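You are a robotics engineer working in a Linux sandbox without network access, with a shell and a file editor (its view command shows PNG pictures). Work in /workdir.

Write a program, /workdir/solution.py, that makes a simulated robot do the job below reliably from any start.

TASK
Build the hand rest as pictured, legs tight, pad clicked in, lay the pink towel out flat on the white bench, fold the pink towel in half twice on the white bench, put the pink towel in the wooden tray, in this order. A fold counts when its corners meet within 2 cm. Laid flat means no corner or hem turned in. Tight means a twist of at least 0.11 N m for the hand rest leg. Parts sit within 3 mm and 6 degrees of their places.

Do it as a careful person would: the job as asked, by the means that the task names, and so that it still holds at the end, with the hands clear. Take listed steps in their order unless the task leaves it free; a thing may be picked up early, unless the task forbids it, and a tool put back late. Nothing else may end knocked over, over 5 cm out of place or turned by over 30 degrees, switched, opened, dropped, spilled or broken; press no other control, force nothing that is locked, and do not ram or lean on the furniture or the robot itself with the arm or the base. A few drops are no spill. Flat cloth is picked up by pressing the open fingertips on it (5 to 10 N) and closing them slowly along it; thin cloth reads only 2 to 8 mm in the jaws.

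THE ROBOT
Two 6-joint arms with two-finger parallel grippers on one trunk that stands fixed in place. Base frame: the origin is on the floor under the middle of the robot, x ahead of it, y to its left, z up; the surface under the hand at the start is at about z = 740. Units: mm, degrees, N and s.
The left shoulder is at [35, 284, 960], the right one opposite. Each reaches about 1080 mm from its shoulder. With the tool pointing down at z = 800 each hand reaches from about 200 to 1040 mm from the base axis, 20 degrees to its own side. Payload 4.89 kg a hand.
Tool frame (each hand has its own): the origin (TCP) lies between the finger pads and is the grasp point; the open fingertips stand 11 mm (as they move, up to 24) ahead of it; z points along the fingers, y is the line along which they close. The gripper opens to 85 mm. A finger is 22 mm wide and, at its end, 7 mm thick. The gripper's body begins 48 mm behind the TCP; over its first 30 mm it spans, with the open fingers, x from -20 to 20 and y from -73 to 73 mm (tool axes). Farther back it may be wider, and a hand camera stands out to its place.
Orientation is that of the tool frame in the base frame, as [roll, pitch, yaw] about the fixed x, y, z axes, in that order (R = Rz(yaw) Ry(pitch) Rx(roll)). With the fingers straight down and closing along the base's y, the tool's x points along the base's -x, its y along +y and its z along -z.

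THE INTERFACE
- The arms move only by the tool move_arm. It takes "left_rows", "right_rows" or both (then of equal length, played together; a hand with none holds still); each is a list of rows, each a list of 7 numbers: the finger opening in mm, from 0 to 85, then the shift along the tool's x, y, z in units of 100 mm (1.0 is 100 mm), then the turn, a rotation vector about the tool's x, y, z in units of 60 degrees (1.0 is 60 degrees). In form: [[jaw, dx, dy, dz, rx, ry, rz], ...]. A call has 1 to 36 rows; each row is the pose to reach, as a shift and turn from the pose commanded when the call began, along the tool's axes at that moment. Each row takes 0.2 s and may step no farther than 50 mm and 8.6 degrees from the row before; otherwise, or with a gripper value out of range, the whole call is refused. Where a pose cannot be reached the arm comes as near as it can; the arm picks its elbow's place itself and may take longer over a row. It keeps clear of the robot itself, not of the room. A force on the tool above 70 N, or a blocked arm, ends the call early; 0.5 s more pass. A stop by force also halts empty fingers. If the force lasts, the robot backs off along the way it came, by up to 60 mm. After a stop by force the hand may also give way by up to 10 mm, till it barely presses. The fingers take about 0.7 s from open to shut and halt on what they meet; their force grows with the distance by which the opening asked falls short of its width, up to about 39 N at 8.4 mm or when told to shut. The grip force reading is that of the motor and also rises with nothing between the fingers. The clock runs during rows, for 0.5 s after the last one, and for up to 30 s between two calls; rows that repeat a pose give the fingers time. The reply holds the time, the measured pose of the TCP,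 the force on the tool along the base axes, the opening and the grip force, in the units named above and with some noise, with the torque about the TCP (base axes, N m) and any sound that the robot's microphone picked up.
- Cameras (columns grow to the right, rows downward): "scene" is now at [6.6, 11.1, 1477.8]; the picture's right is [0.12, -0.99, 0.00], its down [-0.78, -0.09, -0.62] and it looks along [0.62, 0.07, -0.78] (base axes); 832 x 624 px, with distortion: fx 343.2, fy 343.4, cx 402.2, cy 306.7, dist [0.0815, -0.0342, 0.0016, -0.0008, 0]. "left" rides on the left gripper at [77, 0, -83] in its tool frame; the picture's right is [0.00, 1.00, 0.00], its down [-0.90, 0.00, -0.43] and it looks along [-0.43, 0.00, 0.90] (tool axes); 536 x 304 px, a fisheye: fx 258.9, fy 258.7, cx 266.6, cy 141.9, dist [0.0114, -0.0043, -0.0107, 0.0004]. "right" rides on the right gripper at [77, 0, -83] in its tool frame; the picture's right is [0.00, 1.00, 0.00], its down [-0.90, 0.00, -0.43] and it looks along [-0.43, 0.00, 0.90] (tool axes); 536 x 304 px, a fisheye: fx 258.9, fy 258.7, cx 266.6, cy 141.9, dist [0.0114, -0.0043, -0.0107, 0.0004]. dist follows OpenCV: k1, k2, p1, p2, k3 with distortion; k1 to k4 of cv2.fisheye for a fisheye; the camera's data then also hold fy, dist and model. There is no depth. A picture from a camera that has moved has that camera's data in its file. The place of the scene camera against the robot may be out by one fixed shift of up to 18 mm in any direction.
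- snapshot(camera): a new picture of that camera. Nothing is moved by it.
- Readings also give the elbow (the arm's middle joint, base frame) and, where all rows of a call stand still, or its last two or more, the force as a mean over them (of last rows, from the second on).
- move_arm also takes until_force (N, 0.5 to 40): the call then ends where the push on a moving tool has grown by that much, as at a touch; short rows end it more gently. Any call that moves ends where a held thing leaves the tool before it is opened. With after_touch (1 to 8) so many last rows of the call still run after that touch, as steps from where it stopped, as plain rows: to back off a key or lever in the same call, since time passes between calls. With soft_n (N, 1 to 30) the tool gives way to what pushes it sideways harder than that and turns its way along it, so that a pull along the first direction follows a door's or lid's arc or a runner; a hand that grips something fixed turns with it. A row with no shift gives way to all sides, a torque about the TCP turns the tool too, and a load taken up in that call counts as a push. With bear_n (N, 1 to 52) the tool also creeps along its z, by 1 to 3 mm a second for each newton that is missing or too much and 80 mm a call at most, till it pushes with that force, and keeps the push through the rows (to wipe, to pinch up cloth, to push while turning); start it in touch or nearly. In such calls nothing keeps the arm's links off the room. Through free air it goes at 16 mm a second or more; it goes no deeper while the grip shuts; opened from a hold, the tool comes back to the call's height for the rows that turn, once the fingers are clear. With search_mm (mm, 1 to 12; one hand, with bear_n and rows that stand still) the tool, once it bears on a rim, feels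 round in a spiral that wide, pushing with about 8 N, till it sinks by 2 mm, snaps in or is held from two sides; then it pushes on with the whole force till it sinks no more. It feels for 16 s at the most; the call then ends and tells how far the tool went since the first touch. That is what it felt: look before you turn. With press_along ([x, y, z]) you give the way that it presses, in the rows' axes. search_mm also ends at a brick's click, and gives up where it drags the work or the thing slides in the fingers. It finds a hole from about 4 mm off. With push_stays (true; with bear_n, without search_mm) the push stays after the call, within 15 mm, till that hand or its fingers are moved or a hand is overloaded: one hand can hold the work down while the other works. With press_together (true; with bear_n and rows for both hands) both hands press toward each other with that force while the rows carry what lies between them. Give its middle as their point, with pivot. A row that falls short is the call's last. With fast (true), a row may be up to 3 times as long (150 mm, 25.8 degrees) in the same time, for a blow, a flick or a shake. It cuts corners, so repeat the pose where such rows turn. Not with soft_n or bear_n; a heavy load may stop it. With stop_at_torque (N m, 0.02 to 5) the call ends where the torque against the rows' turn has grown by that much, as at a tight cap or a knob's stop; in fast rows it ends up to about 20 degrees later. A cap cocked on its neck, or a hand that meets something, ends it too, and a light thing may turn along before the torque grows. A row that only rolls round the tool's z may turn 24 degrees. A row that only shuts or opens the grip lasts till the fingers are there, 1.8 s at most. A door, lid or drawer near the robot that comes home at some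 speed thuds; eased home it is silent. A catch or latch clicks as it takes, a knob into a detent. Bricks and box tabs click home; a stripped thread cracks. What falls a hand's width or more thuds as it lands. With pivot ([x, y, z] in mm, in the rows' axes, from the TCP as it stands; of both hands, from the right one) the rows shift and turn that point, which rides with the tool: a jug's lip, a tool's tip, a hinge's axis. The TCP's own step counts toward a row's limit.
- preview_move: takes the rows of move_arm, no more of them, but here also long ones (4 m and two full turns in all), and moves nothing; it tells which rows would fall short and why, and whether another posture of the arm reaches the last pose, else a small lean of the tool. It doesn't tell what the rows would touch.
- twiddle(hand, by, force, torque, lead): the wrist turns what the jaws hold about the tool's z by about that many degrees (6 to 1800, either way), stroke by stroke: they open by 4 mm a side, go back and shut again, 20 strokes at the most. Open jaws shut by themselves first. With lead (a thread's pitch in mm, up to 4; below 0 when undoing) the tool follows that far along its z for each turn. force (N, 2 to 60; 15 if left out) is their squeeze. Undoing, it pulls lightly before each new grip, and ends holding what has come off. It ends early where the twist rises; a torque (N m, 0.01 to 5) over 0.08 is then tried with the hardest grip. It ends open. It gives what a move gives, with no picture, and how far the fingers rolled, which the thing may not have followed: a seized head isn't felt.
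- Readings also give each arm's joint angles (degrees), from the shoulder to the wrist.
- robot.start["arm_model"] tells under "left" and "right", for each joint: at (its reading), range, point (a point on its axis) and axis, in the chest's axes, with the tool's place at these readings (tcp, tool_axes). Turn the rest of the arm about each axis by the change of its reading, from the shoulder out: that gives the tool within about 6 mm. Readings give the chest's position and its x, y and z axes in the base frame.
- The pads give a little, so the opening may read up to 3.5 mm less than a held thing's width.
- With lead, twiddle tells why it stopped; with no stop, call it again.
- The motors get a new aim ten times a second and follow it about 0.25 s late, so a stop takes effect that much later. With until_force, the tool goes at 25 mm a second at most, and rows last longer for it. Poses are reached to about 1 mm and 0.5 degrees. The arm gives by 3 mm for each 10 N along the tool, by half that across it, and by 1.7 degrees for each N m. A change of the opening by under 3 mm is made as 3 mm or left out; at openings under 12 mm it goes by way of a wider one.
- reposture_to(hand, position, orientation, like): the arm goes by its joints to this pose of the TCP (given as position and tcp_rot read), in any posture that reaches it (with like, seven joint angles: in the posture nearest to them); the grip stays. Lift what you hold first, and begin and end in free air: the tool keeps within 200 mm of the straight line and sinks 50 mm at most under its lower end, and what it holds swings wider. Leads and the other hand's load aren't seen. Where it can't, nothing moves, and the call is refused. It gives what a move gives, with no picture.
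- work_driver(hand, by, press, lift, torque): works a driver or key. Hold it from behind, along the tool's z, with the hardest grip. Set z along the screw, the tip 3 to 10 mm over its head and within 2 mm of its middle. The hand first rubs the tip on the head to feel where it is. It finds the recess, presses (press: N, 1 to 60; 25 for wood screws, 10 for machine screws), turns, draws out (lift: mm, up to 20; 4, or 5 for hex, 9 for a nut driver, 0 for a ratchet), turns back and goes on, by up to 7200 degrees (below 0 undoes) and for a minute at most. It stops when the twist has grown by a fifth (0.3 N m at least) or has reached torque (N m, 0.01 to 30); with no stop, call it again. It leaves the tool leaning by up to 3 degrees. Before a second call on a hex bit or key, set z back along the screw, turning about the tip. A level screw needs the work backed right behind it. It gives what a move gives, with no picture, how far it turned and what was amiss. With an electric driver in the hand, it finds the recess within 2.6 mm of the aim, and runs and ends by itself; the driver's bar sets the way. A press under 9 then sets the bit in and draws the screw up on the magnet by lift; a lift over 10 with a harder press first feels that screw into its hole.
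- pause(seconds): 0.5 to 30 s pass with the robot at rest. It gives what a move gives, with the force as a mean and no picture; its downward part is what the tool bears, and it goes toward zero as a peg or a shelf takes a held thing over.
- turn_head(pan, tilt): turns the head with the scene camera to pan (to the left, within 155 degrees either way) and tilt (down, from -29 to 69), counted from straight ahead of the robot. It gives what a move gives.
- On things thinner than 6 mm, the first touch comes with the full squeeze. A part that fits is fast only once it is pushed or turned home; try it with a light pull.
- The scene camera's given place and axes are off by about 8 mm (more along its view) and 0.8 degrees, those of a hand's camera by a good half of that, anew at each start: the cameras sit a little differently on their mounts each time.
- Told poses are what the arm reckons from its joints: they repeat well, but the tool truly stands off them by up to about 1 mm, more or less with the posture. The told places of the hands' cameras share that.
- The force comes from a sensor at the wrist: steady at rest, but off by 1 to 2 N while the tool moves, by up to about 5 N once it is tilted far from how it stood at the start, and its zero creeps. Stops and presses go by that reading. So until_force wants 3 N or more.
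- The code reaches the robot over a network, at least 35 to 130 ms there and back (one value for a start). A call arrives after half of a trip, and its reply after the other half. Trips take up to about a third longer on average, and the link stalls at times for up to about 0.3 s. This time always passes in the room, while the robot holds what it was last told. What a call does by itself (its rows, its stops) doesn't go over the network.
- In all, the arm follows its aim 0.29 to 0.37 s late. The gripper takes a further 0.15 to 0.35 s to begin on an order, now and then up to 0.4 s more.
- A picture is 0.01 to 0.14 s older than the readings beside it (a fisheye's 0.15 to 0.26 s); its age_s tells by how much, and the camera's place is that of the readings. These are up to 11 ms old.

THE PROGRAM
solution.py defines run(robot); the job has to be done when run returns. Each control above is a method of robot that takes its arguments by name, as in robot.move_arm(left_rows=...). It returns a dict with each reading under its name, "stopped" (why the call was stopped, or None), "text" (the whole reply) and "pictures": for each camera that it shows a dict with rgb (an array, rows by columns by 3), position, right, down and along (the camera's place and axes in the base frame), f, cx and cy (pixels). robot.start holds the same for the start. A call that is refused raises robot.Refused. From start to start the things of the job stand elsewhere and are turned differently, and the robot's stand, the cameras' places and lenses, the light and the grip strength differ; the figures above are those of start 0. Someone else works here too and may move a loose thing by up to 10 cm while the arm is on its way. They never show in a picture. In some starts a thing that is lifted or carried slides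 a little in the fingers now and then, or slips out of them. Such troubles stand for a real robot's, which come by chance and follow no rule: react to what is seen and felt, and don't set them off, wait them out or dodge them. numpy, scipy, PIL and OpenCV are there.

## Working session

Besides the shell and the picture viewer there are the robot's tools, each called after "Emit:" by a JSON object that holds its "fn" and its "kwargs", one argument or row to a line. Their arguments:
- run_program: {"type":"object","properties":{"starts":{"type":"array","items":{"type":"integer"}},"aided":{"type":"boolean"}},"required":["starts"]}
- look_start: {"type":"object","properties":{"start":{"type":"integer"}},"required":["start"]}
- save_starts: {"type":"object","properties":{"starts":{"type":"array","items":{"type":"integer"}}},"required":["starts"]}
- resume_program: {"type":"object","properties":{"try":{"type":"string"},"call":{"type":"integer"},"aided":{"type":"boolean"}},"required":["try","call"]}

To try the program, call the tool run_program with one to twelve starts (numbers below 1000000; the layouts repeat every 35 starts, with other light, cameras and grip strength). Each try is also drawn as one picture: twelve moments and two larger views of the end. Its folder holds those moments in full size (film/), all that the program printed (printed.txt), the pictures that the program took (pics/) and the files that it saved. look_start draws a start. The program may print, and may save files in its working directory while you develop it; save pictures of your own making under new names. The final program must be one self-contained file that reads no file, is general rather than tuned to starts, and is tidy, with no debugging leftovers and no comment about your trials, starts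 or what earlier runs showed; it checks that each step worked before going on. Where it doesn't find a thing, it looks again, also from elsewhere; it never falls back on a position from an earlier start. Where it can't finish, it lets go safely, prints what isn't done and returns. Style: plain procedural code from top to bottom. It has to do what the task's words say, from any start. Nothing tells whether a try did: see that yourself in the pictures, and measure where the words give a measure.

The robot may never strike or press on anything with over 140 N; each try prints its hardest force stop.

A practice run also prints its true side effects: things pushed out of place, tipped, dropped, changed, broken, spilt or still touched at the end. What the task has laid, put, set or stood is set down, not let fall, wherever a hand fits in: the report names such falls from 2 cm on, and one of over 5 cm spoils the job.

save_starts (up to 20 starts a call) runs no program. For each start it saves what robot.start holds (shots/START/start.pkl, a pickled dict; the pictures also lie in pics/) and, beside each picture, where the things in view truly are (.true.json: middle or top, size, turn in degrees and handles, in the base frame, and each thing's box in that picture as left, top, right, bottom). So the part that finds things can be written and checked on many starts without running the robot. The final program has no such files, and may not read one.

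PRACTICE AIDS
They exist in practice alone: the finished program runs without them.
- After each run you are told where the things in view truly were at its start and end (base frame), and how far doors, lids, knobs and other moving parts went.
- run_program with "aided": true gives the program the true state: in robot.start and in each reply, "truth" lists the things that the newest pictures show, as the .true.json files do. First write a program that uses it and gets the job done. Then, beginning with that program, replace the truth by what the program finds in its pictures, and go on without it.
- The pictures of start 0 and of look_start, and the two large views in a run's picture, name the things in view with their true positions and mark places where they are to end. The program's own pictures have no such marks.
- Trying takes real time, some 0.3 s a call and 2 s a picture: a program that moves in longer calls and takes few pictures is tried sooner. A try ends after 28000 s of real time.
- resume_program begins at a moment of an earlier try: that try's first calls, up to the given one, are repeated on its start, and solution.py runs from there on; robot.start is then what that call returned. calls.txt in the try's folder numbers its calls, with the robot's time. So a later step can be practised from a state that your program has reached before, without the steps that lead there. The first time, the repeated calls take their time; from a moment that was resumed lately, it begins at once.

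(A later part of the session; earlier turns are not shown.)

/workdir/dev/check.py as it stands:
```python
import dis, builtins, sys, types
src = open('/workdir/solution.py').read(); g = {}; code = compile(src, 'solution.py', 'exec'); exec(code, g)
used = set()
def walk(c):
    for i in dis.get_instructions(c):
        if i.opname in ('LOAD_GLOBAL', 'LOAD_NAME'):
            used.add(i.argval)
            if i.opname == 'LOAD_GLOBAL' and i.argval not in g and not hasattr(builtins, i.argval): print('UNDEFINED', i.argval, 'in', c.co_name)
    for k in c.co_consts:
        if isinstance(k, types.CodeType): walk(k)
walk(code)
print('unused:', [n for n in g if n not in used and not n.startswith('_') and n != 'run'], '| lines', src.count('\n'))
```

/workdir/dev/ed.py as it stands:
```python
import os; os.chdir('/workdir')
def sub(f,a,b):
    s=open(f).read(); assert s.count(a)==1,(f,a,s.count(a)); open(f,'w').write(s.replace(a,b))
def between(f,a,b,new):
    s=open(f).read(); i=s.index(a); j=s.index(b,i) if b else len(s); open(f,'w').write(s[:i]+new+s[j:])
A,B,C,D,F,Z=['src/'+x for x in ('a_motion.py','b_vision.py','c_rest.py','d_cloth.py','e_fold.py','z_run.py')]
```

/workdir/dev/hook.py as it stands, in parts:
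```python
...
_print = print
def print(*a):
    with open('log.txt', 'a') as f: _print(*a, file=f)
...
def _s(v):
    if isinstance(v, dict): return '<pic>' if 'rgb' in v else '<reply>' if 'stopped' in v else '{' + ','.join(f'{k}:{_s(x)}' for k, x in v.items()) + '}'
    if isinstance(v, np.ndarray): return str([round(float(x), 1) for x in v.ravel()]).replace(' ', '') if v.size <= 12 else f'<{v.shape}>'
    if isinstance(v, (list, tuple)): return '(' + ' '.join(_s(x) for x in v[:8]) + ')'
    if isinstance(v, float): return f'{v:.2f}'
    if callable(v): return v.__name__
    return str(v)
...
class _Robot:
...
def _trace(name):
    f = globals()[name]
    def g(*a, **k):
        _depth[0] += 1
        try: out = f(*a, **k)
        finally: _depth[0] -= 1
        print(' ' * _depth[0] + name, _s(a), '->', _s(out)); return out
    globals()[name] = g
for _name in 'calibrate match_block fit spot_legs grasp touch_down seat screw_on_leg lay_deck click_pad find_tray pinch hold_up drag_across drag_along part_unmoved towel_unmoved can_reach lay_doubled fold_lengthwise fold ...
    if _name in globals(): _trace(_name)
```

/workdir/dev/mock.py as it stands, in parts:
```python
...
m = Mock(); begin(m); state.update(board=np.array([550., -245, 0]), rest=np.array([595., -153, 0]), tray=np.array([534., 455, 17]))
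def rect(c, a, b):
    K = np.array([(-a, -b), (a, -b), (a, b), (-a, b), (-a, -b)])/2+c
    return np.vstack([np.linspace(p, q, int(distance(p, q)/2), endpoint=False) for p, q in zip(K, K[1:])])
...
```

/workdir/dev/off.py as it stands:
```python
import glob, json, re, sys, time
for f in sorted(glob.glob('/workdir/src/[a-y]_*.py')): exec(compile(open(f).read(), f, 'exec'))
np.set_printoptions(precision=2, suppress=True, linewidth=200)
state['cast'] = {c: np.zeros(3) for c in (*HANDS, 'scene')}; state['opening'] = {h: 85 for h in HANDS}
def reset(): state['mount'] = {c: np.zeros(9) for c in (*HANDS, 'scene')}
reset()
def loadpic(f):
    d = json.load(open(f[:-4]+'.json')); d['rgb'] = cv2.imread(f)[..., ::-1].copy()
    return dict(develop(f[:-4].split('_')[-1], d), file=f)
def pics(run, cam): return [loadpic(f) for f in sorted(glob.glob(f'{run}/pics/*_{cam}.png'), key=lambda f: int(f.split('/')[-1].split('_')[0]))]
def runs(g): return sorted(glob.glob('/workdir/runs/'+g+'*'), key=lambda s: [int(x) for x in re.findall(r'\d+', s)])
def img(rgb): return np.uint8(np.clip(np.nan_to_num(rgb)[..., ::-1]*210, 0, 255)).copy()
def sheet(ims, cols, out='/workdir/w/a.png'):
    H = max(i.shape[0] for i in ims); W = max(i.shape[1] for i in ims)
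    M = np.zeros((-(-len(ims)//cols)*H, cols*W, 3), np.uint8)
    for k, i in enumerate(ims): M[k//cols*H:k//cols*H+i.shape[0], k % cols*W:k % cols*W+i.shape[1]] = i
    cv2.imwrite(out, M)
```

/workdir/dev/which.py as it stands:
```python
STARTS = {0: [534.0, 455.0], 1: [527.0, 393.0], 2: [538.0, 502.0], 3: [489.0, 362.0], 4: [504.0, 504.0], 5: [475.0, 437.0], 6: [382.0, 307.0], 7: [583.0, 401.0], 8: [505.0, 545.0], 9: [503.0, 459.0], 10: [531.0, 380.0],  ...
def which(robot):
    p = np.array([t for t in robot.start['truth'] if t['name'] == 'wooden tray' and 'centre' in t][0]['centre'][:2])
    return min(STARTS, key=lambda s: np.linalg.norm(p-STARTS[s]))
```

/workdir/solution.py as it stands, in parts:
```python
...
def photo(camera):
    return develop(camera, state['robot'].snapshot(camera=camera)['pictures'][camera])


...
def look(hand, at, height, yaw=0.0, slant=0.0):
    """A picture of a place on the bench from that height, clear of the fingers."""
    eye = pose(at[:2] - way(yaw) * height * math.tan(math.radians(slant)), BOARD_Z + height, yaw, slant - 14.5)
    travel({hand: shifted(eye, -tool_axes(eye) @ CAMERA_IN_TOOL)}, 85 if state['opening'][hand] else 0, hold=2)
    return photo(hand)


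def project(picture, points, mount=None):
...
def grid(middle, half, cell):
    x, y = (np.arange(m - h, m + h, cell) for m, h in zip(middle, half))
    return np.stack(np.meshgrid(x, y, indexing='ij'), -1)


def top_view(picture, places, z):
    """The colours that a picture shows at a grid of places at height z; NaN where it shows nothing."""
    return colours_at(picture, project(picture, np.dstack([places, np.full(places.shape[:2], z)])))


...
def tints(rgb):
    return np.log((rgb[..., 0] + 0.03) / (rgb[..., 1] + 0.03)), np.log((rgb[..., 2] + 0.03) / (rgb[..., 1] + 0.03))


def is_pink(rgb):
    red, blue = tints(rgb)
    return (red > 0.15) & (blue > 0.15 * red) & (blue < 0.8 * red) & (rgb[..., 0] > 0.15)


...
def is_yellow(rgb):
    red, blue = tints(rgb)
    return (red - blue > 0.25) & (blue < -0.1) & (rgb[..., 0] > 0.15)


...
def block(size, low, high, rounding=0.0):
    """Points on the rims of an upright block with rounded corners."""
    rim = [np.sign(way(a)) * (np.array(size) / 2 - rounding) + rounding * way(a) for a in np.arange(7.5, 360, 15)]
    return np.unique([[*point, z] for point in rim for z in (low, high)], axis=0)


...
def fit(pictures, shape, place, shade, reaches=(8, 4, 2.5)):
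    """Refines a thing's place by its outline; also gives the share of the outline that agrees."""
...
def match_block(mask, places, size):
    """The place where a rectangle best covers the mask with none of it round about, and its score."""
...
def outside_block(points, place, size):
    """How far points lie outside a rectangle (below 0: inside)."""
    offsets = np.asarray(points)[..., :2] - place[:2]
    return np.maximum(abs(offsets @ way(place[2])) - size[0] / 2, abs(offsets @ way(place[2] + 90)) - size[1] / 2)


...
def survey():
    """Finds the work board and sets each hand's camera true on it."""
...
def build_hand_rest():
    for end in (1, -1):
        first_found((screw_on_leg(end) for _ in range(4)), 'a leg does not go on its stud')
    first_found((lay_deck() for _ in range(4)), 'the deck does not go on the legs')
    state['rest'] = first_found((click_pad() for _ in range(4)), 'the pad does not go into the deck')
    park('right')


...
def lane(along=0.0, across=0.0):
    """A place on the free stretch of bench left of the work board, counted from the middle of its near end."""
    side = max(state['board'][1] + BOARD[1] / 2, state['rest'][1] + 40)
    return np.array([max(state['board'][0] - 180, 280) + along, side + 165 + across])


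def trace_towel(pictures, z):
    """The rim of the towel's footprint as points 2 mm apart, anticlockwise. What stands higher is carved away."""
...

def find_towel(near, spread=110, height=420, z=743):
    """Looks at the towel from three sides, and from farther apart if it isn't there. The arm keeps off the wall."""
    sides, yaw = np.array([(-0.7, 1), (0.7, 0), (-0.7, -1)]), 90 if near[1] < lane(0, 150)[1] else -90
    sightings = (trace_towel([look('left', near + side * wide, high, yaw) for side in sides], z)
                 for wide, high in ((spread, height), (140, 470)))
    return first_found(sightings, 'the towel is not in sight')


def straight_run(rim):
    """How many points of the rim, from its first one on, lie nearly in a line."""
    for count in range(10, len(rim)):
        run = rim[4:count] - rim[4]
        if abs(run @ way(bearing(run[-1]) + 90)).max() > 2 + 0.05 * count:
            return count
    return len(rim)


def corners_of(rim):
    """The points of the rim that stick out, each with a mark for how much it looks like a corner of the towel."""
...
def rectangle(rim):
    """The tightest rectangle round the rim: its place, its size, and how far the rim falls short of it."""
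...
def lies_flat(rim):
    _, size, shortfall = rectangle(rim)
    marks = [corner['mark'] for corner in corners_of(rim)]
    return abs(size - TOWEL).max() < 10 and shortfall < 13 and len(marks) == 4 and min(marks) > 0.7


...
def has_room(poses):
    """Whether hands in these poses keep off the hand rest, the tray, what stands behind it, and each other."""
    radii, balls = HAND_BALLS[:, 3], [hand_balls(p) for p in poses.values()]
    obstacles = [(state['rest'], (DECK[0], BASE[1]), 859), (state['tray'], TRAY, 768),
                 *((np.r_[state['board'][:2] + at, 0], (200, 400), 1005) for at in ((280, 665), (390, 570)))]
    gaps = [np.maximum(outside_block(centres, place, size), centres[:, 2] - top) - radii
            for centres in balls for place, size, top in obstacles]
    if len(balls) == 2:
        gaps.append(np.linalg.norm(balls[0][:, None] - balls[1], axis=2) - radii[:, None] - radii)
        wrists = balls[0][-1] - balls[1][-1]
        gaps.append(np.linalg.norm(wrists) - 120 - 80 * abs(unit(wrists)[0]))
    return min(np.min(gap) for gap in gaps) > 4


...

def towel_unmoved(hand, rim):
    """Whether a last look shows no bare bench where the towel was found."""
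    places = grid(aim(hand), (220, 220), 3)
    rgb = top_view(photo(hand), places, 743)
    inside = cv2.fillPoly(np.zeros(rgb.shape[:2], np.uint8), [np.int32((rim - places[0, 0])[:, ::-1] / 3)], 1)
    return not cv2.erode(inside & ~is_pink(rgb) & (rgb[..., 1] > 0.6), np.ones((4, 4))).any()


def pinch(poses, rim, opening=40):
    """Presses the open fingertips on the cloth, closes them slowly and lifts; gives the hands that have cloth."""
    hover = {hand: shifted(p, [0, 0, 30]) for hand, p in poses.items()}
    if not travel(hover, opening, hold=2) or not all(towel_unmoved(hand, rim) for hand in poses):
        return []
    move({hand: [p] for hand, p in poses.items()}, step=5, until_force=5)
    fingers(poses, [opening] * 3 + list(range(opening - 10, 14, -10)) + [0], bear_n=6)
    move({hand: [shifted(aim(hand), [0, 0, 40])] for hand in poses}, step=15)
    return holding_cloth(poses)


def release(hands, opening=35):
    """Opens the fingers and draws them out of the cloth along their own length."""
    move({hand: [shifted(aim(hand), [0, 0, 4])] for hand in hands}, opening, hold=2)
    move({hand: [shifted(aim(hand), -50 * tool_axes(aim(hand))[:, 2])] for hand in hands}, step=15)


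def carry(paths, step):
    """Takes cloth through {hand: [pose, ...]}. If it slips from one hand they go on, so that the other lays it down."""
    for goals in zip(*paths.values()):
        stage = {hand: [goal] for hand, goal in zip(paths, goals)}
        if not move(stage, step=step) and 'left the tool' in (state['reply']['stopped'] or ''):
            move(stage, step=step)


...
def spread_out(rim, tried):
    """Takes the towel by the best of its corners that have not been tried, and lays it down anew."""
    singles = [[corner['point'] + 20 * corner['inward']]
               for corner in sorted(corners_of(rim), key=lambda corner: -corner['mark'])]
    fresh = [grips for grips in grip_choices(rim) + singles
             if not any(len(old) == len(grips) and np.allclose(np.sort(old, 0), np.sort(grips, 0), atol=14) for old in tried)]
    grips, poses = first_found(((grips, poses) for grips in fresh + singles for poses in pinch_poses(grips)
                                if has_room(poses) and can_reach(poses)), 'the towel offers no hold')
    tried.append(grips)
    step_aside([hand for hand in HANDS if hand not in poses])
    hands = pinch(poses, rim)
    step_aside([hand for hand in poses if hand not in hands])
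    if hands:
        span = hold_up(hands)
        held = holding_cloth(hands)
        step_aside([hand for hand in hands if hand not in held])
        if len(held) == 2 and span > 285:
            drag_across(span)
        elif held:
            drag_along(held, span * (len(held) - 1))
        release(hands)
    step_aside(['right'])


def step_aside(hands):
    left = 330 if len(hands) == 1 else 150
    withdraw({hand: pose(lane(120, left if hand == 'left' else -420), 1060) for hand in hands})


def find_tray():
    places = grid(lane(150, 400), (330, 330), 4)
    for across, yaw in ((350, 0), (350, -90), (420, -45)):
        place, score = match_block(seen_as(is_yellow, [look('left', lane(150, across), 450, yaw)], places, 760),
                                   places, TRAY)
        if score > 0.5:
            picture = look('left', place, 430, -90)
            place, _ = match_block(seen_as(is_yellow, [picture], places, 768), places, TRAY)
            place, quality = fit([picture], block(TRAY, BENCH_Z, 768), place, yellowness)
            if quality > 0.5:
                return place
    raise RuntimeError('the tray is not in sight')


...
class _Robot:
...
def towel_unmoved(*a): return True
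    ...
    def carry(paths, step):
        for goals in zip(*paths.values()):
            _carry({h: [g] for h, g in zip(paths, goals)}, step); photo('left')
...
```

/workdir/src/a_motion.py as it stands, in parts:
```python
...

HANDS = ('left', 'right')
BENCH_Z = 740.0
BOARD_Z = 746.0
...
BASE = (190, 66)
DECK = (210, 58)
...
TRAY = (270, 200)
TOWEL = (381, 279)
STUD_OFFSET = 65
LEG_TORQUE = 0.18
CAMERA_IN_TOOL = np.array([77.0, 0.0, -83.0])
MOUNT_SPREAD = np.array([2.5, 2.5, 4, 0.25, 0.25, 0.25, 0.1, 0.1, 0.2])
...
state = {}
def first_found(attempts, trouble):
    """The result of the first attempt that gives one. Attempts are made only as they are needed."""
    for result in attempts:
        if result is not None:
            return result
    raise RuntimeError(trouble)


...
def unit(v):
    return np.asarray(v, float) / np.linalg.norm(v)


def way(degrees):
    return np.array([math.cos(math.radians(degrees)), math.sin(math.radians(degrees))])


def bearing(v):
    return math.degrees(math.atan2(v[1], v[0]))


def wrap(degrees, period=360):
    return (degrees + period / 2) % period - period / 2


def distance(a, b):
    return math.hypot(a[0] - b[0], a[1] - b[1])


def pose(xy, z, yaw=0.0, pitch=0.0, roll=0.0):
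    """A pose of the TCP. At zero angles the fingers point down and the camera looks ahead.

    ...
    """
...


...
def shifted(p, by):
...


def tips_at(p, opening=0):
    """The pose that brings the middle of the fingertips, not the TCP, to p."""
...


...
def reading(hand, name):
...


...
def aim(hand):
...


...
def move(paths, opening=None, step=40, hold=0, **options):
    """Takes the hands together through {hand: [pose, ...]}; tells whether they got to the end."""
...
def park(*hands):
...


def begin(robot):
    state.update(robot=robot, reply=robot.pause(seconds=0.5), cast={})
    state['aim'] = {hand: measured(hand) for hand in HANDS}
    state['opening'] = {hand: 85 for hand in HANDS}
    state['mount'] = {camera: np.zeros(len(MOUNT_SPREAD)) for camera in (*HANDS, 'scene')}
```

View /workdir/w/a.png

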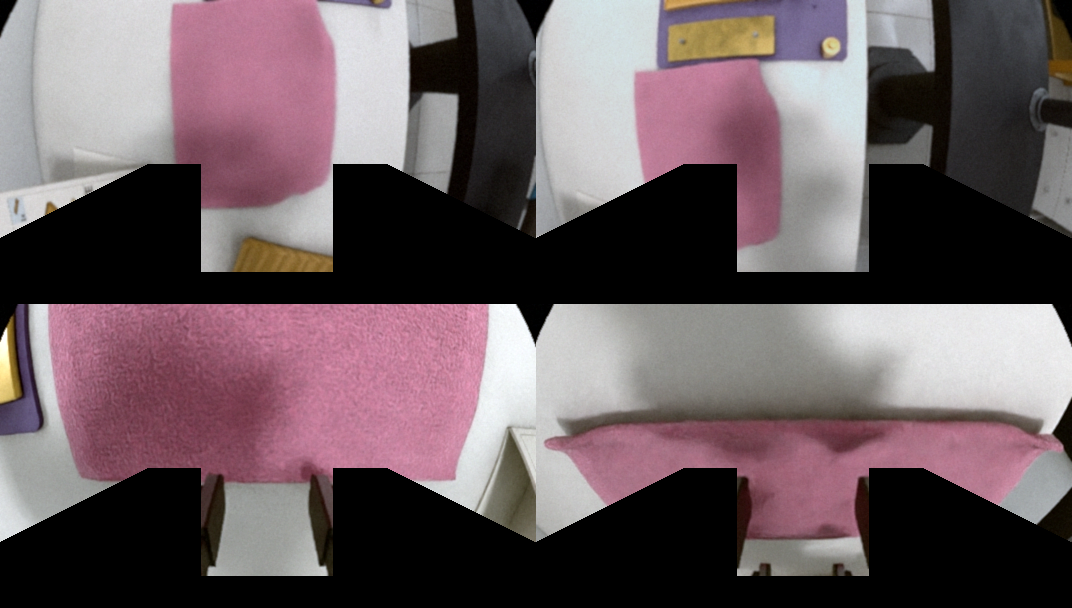

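```bash
cd /workdir; cat > src/e_fold.py <<'E'


# ---------------------------------------------------------------- folding

TRIM = {'lean1': 30, 'pick': -15, 'drop': 15, 'off': 63, 'dy': 7, 'z': 772, 'aside': 56, 'inset': 34, 'tl': 0}


def square_corners(rim):
    """The corners of a towel that lies as a rectangle: near right, far right, far left, near left."""
    yaw = rectangle(rim)[0][2]
    points = np.array([corner['point'] for corner in corners_of(rim)])
    return np.array([points[np.argmax(points @ way(yaw + turn))] for turn in (-135, -45, 45, 135)])


def folds_in(rim):
    """How often the towel is neatly folded in half, going by its outline; None if it lies any other way."""
    _, size, shortfall = rectangle(rim)
    if lies_flat(rim):
        return 0
    if abs(size - DOUBLED).max() < 10 and shortfall < 20:
        return 1
    if abs(size - QUARTERED).max() < 14 and shortfall < 24:
        return 2
    return None


def put_back(hands):
    if hands:
        move({hand: [shifted(aim(hand), [0, 0, -25])] for hand in hands}, step=15)
        release(hands)


def fold_lengthwise(rim):
    """Lifts the flat towel by both ends of its middle line. The long hems touch down first and are dragged straight."""
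    corners = square_corners(rim)
    near, far = corners[[0, 3]].mean(0), corners[[1, 2]].mean(0)
    yaw = bearing(far - near)
    spots = dict(zip(HANDS if lane()[1] < 60 else HANDS[::-1], (20, distance(near, far) - 20)))
    hands = pinch({hand: tips_at(pose(near + along * way(yaw), 747, yaw), 40) for hand, along in spots.items()}, rim)
    if len(hands) < 2:
        put_back(hands)
        return
    stages = [(20, 925, 0), (150, 925, 1), (150, 879, 1), (65, 837, 1), (20, 815, 1), (-30, 755, 1)]
    carry({hand: [tips_at(pose(lane(along, across), z, 0, 0, TRIM['lean1'] * lean)) for across, z, lean in stages]
           for hand, along in spots.items()}, 18)
    release(hands)


def hem_poses(corner, yaw, along, z, lean, stagger=0, opening=0):
    """Both hands on the short hems of the doubled towel. The left one closes along them, so that they spring flat."""
    left = corner + along * way(yaw) + 22 * way(yaw - 90)
    right = left - stagger * way(yaw) + 102 * way(yaw - 90)
    return {'left': tips_at(pose(left, z, yaw, lean), opening),
            'right': tips_at(pose(right, z, yaw - 90, -19, max(lean, 0)), opening)}


def fold_across(rim):
    """Takes the far end of the doubled towel over to the near end. Let go just short of it, the hems unroll onto it."""
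    _, _, far, near = square_corners(rim)
    yaw = bearing(far - near)
    hands = pinch(hem_poses(far, yaw, -7, 752, TRIM['pick'], 13, 40), rim)
    if len(hands) < 2 or reading('left', 'width') < 5:
        put_back(hands)
        return
    near = near + TRIM['dy'] * way(yaw - 90)
    drop = TRIM['drop']
    stages = [hem_poses(far, yaw, -60, 835, 0, 12), hem_poses(far, yaw, -150, 870, 10, 6), hem_poses(far, yaw, -215, 850, drop),
              hem_poses(near, yaw, TRIM['off'] + 25, TRIM['z'] + 30, drop), hem_poses(near, yaw, TRIM['off'], TRIM['z'], drop)]
    carry({hand: [stage[hand] for stage in stages] for hand in hands}, 18)
    release(hands)


def over_tray(along, z, lean=0):
    tray = state['tray']
    return tips_at(pose(tray[:2] + along * way(tray[2]), z, tray[2] - 90, -12, lean))


def put_in_tray(rim):
    """Takes the folded towel by all its short hems at once, which keeps them together, and draws it into the tray."""
    right, _, _, left = square_corners(rim)
    yaw = bearing(right - left)
    grip = tips_at(pose(left + TRIM['aside'] * way(yaw) + TRIM['inset'] * way(yaw + 90), 750, yaw, -12, 8), 70)
    hands = pinch({'left': grip}, rim, 70)
    if not hands or reading('left', 'width') < 11:
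        put_back(hands)
        return
    carry({'left': [shifted(grip, [*40 * way(yaw + 90), 100]), shifted(grip, [*110 * way(yaw + 90), 225]),
                    over_tray(94, 985)]}, 18)
    state['tray'] = find_tray()
    carry({'left': [over_tray(94, 966), over_tray(94, 891), over_tray(35, 861), over_tray(-12, 811, TRIM['tl']),
                    over_tray(-38, 770, TRIM['tl'])]}, 18)
    release(hands, 70)


def in_lane(rim):
    return outside_block(rim, np.r_[lane(205), 0], (470, 370)).max() < 0 and abs(rectangle(rim)[0][2]) < 25


def fold_and_put_away():
    """Each look at the towel decides the next move. A fold that has come out badly is spread out and made anew."""
    tried, expected = [], 0
    for _ in range(30):
        rim = find_towel(state['tray'][:2] if distance(aim('left'), state['tray']) < 80 and expected > 2 else lane(170))
        folds = folds_in(rim)
        if expected > 2 and folds == 2 and outside_block(rim, state['tray'], TRAY).max() < 0:
            state['done'] = len(STEPS)
            return
        if folds is None or folds > expected or not in_lane(rim):
            state['done'], expected = 1, 0
            spread_out(rim, tried)
        else:
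            state['done'], expected = 2 + folds // 2, folds + 1
            (fold_lengthwise, fold_across, put_in_tray)[folds](rim)
            step_aside(HANDS if folds < 2 else [])
    raise RuntimeError('the towel does not come right')
E
cat > src/z_run.py <<'E'


# ---------------------------------------------------------------- the job

def give_up(trouble):
    """Sets down whatever the hands hold, takes them clear, and says what is left to do."""
    print(f'Stopped: {trouble}. Not done: {", ".join(STEPS[state["done"]:]) or "take the hands clear"}.')
    try:
        loaded = [hand for hand in HANDS if state['opening'][hand] == 0]
        if loaded:
            move({hand: [np.r_[aim(hand)[:2], 775, aim(hand)[3:]]] for hand in loaded}, step=5, until_force=5)
            release(loaded, 85)
        park(*HANDS)
    except (RuntimeError, state['robot'].Refused) as more:
        print(f'The hands are not clear: {more}.')


def run(robot):
    begin(robot)
    try:
        survey()
        build_hand_rest()
        state['done'] = 1
        state['tray'] = find_tray()
        fold_and_put_away()
        park(*HANDS)
        print('The job is done.')
    except (RuntimeError, robot.Refused) as trouble:
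        give_up(trouble)
E
python3 - <<'E'
exec(open('dev/ed.py').read())
sub(A, "TOWEL = (381, 279)\n", "TOWEL = (381, 279)\nDOUBLED = (384, 144)\nQUARTERED = (195, 144)\n")
sub(A, "HANDS = ('left', 'right')\n", "STEPS = ('build the hand rest', 'lay the towel flat', 'fold the towel twice', 'put the towel in the tray')\nHANDS = ('left', 'right')\n")
sub(A, "cast={})", "cast={}, done=0)")
between(D, "def find_towel(", "def straight_run(", '''def find_towel(near):
    """Looks at the towel from three sides, and again from elsewhere if it isn't there. The arm keeps off the wall."""
    for elsewhere in (lane(170, 300), lane(170), lane(170, -150), lane(250, 150)):
        yaw = 90 if near[1] < lane(0, 150)[1] else -90
        z = (BOARD_Z if outside_block(near, state['tray'], TRAY) < 0 else BENCH_Z) + 3
        rim = trace_towel([look('left', near + side, 420, yaw) for side in ((-77, 110), (77, 0), (-77, -110))], z)
        if rim is not None and distance(rim.mean(0), near) < 150:
            return rim
        near = elsewhere if rim is None else rim.mean(0)
    raise RuntimeError('the towel is not in sight')


''')
between(D, "def find_tray(", None, '''def spot_tray(picture):
    """The tray's place, though the towel and the fingers may hide part of it."""
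    places = grid(picture['position'], (330, 330), 4)
    view = top_view(picture, places, 766)
    place, score = match_block(is_yellow(view) + 0.4 * (is_pink(view) | np.isnan(view[..., 0])), places, TRAY)
    if score < 0.55:
        return None
    place, quality = fit([picture], block(TRAY, BENCH_Z, 768), place, yellowness)
    return place if quality > 0.4 else None


def find_tray():
    """Looks for the tray from where the left hand is, then from other places."""
    views = ((350, -90), (420, -45), (250, -90), (350, 0))
    pictures = (look('left', lane(150, view[0]), 450, view[1]) if view else photo('left') for view in (None, *views))
    return first_found(map(spot_tray, pictures), 'the tray is not in sight')
''')
sub(D, '''    singles = [[corner['point'] + 20 * corner['inward']]
               for corner in sorted(corners_of(rim), key=lambda corner: -corner['mark'])]
''', '''    singles = [[corner['point'] + 20 * corner['inward']]
               for corner in sorted(corners_of(rim), key=lambda corner: -corner['mark'])]
    singles += [[point + inward * unit(rim.mean(0) - point)] for inward in (20, 60) for point in rim[::25]]
''')
sub(D, '''    obstacles = [(state['rest'], (DECK[0], BASE[1]), 859), (state['tray'], TRAY, 768),
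''', '''    obstacles = [(state['rest'], (DECK[0], BASE[1]), 859),
''')
sub(D, '''    if len(balls) == 2:
''', '''    gaps += [np.maximum(abs(outside_block(centres, state['tray'], TRAY) + 3) - 3, centres[:, 2] - 768) - radii
             for centres in balls]
    if len(balls) == 2:
''')
sub(D, "keep off the hand rest, the tray, what", "keep off the hand rest, the tray's rim, what")
between(D, "def towel_unmoved(", "def pinch(", '''def towel_unmoved(hand, rim):
    """Whether a last look shows no bare bench where the towel was found."""
    picture = photo(hand)
    bare = (tints(picture['rgb'])[0] < 0.1) & (picture['rgb'][..., 1] > 0.6)
    pixels = project(picture, np.c_[rim, np.full(len(rim), BENCH_Z + 3)])
    inside = cv2.fillPoly(np.zeros(bare.shape, np.uint8), [np.int32(pixels)], 1)
    return not cv2.erode(inside & bare, np.ones((19, 19)), borderValue=0).any()


''')
E
cat > dev/r3.py <<'E'
_fi = folds_in
def folds_in(rim):
    f = _fi(rim); t = _json.loads(open('towel.jsonl').readlines()[-1])[1]; C = np.array(t['own_corners'])
    place, size, short = rectangle.__wrapped__(rim); D = np.linalg.norm(C[:, None, :2] - C[:, :2], axis=2)
    msg = f'RESULT f={f} {size[0]:.0f}x{size[1]:.0f} s{short:.0f} open{t["lies_open"]} top{t["top_z"]:.0f}'
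    last = state.get('last')
    if last == 'fold_lengthwise':
        o = np.lexsort((C[:, 2], C[:, 0] > C[:, 0].mean())); state['order'] = o[[0, 1, 3, 2]]; msg += f' FOLD1 {_s(C[o[1]]-C[o[0]])} {_s(C[o[3]]-C[o[2]])}'.replace('.0', '')
        if f == 1: msg += ' vis ' + _s(np.round(square_corners(rim)[[3, 2]] - [C[o[:2], :2].mean(0), C[o[2:], :2].mean(0)])).replace('.0', ''); state['near0'] = C[o[0], :2]
    elif last in ('fold_across', 'put_in_tray'):
        a = place[2]; R = np.array([[*way(a), 0], [*way(a+90), 0], [0, 0, 1]]); K = C[state['order']]
        msg += f' {last[-4:].upper()} spread {D.max():.0f} ' + _json.dumps(((K - K[0]) @ R.T)[1:].round().astype(int).tolist()).replace(' ', '')
        tr = state['tray']
        msg += (f' off {_s(np.round(R[:2, :2] @ (place - tr)[:2]))} {wrap(a - tr[2], 180):.0f}' if last == 'put_in_tray' else f' slid {_s(K[0, :2] - state.get("near0", 0))}').replace('.0', '')
    if last != 'spread_out' and last or f is not None: print(msg)
    if last in ('fold_across', 'put_in_tray') and SIDE: SIDE(rim)
    return f
def _mark(name):
    f = globals()[name]
    def g(*a): state['last'] = name; return f(*a)
    globals()[name] = g
for _name in ('spread_out', 'fold_lengthwise', 'fold_across', 'put_in_tray'): _mark(_name)
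def SIDE(rim):
    place = rectangle.__wrapped__(rim)[0]
    look('left', place[:2] - 70 * way(place[2]) + 40 * way(place[2] + 90), 170, place[2] - 90 * (state['last'] == 'put_in_tray'), 20 * (state['last'] != 'put_in_tray'))
_gu = give_up
def give_up(t): print('RESULT GIVEUP', _tb.format_exc()[-600:]); _print('GIVEUP', t); _gu(t)
_run = run
def run(robot):
    variant(robot)
    _run(_Robot(robot))
E
cat > dev/build.sh <<'E'
#!/bin/bash
cd /workdir
if [ -z "$1" ]; then cat src/[a-z]_*.py > solution.py; else (cat src/[a-z]_*.py dev/hook.py; for f in "$@"; do cat dev/$f.py; done) > solution.py; fi
python3 dev/check.py
E
sed -i 's/^    globals()\[name\] = g$/    g.__wrapped__ = f; globals()[name] = g/; s/ find_tray pinch/ find_tray spot_tray pinch/' dev/hook.py
python3 - <<'E'
exec(open('dev/off.py').read())
for run, fs in (('025_start5', ('317', '319')), ('024_start5', ('314',)), ('023_start5', ('311',))):
    for f in fs:
        state['cast']['left'] = np.zeros(3); state['opening']['left'] = 85; pics(f'runs/{run}', 'left')[:3]; state['opening']['left'] = 0
        p = loadpic(f'runs/{run}/pics/{f}_left.png'); places = grid(p['position'], (330, 330), 4); view = top_view(p, places, 766)
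        pl, sc = match_block(is_yellow(view) + 0.4 * (is_pink(view) | np.isnan(view[..., 0])), places, TRAY)
        print(run, f, pl, sc, fit([p], block(TRAY, BENCH_Z, 768), pl, yellowness))
E
cat dev/which.py | tail -3; grep -n "def begin" -A6 src/a_motion.py
```

```text
025_start5 317 [472.  438.3 -12. ] 0.7252415 (array([473.51, 435.59, -14.26]), np.float64(0.6300448430493274))
025_start5 319 [472.2 438.  -15. ] 0.7116431 (array([473.2 , 435.58, -14.28]), np.float64(0.5925233644859813))
024_start5 314 [598.1 197.  -90. ] 0.31228173 (array([598.1, 197. , -90. ]), np.float64(0.0))
023_start5 311 [489.9 429.5 -15. ] 0.6494357 (array([478.16, 431.84, -14.27]), np.float64(0.4189189189189189))
def which(robot):
    p = np.array([t for t in robot.start['truth'] if t['name'] == 'wooden tray' and 'centre' in t][0]['centre'][:2])
    return min(STARTS, key=lambda s: np.linalg.norm(p-STARTS[s]))
185:def begin(robot):
186-    state.update(robot=robot, reply=robot.pause(seconds=0.5), cast={}, done=0)
187-    state['aim'] = {hand: measured(hand) for hand in HANDS}
188-    state['opening'] = {hand: 85 for hand in HANDS}
189-    state['mount'] = {camera: np.zeros(len(MOUNT_SPREAD)) for camera in (*HANDS, 'scene')}/workdir/src/b_vision.py:15: RuntimeWarning: divide by zero encountered in divide
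  rgb /= white[1] * state['cast'][camera]
/workdir/src/b_vision.py:15: RuntimeWarning: invalid value encountered in divide
  rgb /= white[1] * state['cast'][camera]
/workdir/src/b_vision.py:77: RuntimeWarning: invalid value encountered in divide
  return np.log((rgb[..., 0] + 0.03) / (rgb[..., 1] + 0.03)), np.log((rgb[..., 2] + 0.03) / (rgb[..., 1] + 0.03))
/workdir/src/b_vision.py:105: RuntimeWarning: invalid value encountered in subtract
  return rgb[..., 0] - rgb[..., 2]
```

```bash
cd /workdir; python3 - <<'E'
exec(open('dev/ed.py').read())
sub(F, "'off': 63, 'dy': 7", "'off': 69, 'dy': 3")
sub('dev/r3.py', "_fi = folds_in\ndef folds_in(rim):\n", "_fi = folds_in; _t0 = _time.time(); _LIMIT = [65]\ndef folds_in(rim):\n")
sub('dev/r3.py', "    def g(*a): state['last'] = name; return f(*a)\n", "    def g(*a):\n        if _time.time() - _t0 > 60 * _LIMIT[0] and name == 'spread_out': raise RuntimeError('dev time limit')\n        state['last'] = name; return f(*a)\n")
E
cat > dev/v1.py <<'E'
def variant(robot):
    V = [4, 10, 25, 34, 11, 26, 33, 6, 19, 7, 17, 23, which(robot)].index(which(robot))
    if V % 3 == 2: TRIM.update(pick=0, off=76)
    TRIM['tl'] = [0, 15][V % 2]; TRIM['lean1'] = [30, 42][V // 6]
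    print('RESULT variant', {k: TRIM[k] for k in ('pick', 'tl', 'lean1')})
E
bash dev/build.sh; cat > /tmp/m.py <<'E'
exec(open('/workdir/dev/mock.py').read())
fold_lengthwise(rect(lane(200), 381, 279)); step_aside(HANDS); m.thing = 8
fold_across(rect(lane(190, 42), 384, 144)); step_aside(HANDS); m.thing = 16
put_in_tray(rect(lane(110, 35), 195, 144)); print(aim('left'), m.t)
print([in_lane(r) for r in (rect(lane(200), 381, 279), rect(lane(190, 42), 384, 144), rect(lane(110, 35), 195, 144))])
spread_out(rect(lane(260), 279, 381), []); spread_out(rect(state['tray'][:2], 150, 120), []); state['opening']['left'] = 0; give_up('test')
E
python3 /tmp/m.py; bash dev/build.sh which r3 v1
```

```text
unused: [] | lines 1012
[502.1668412  429.15003326 846.5140222  -73.         -12.
   0.        ] 73.29999999999998
[np.True_, np.True_, np.True_]
Stopped: test. Not done: build the hand rest, lay the towel flat, fold the towel twice, put the towel in the tray.
unused: [] | lines 1106
```

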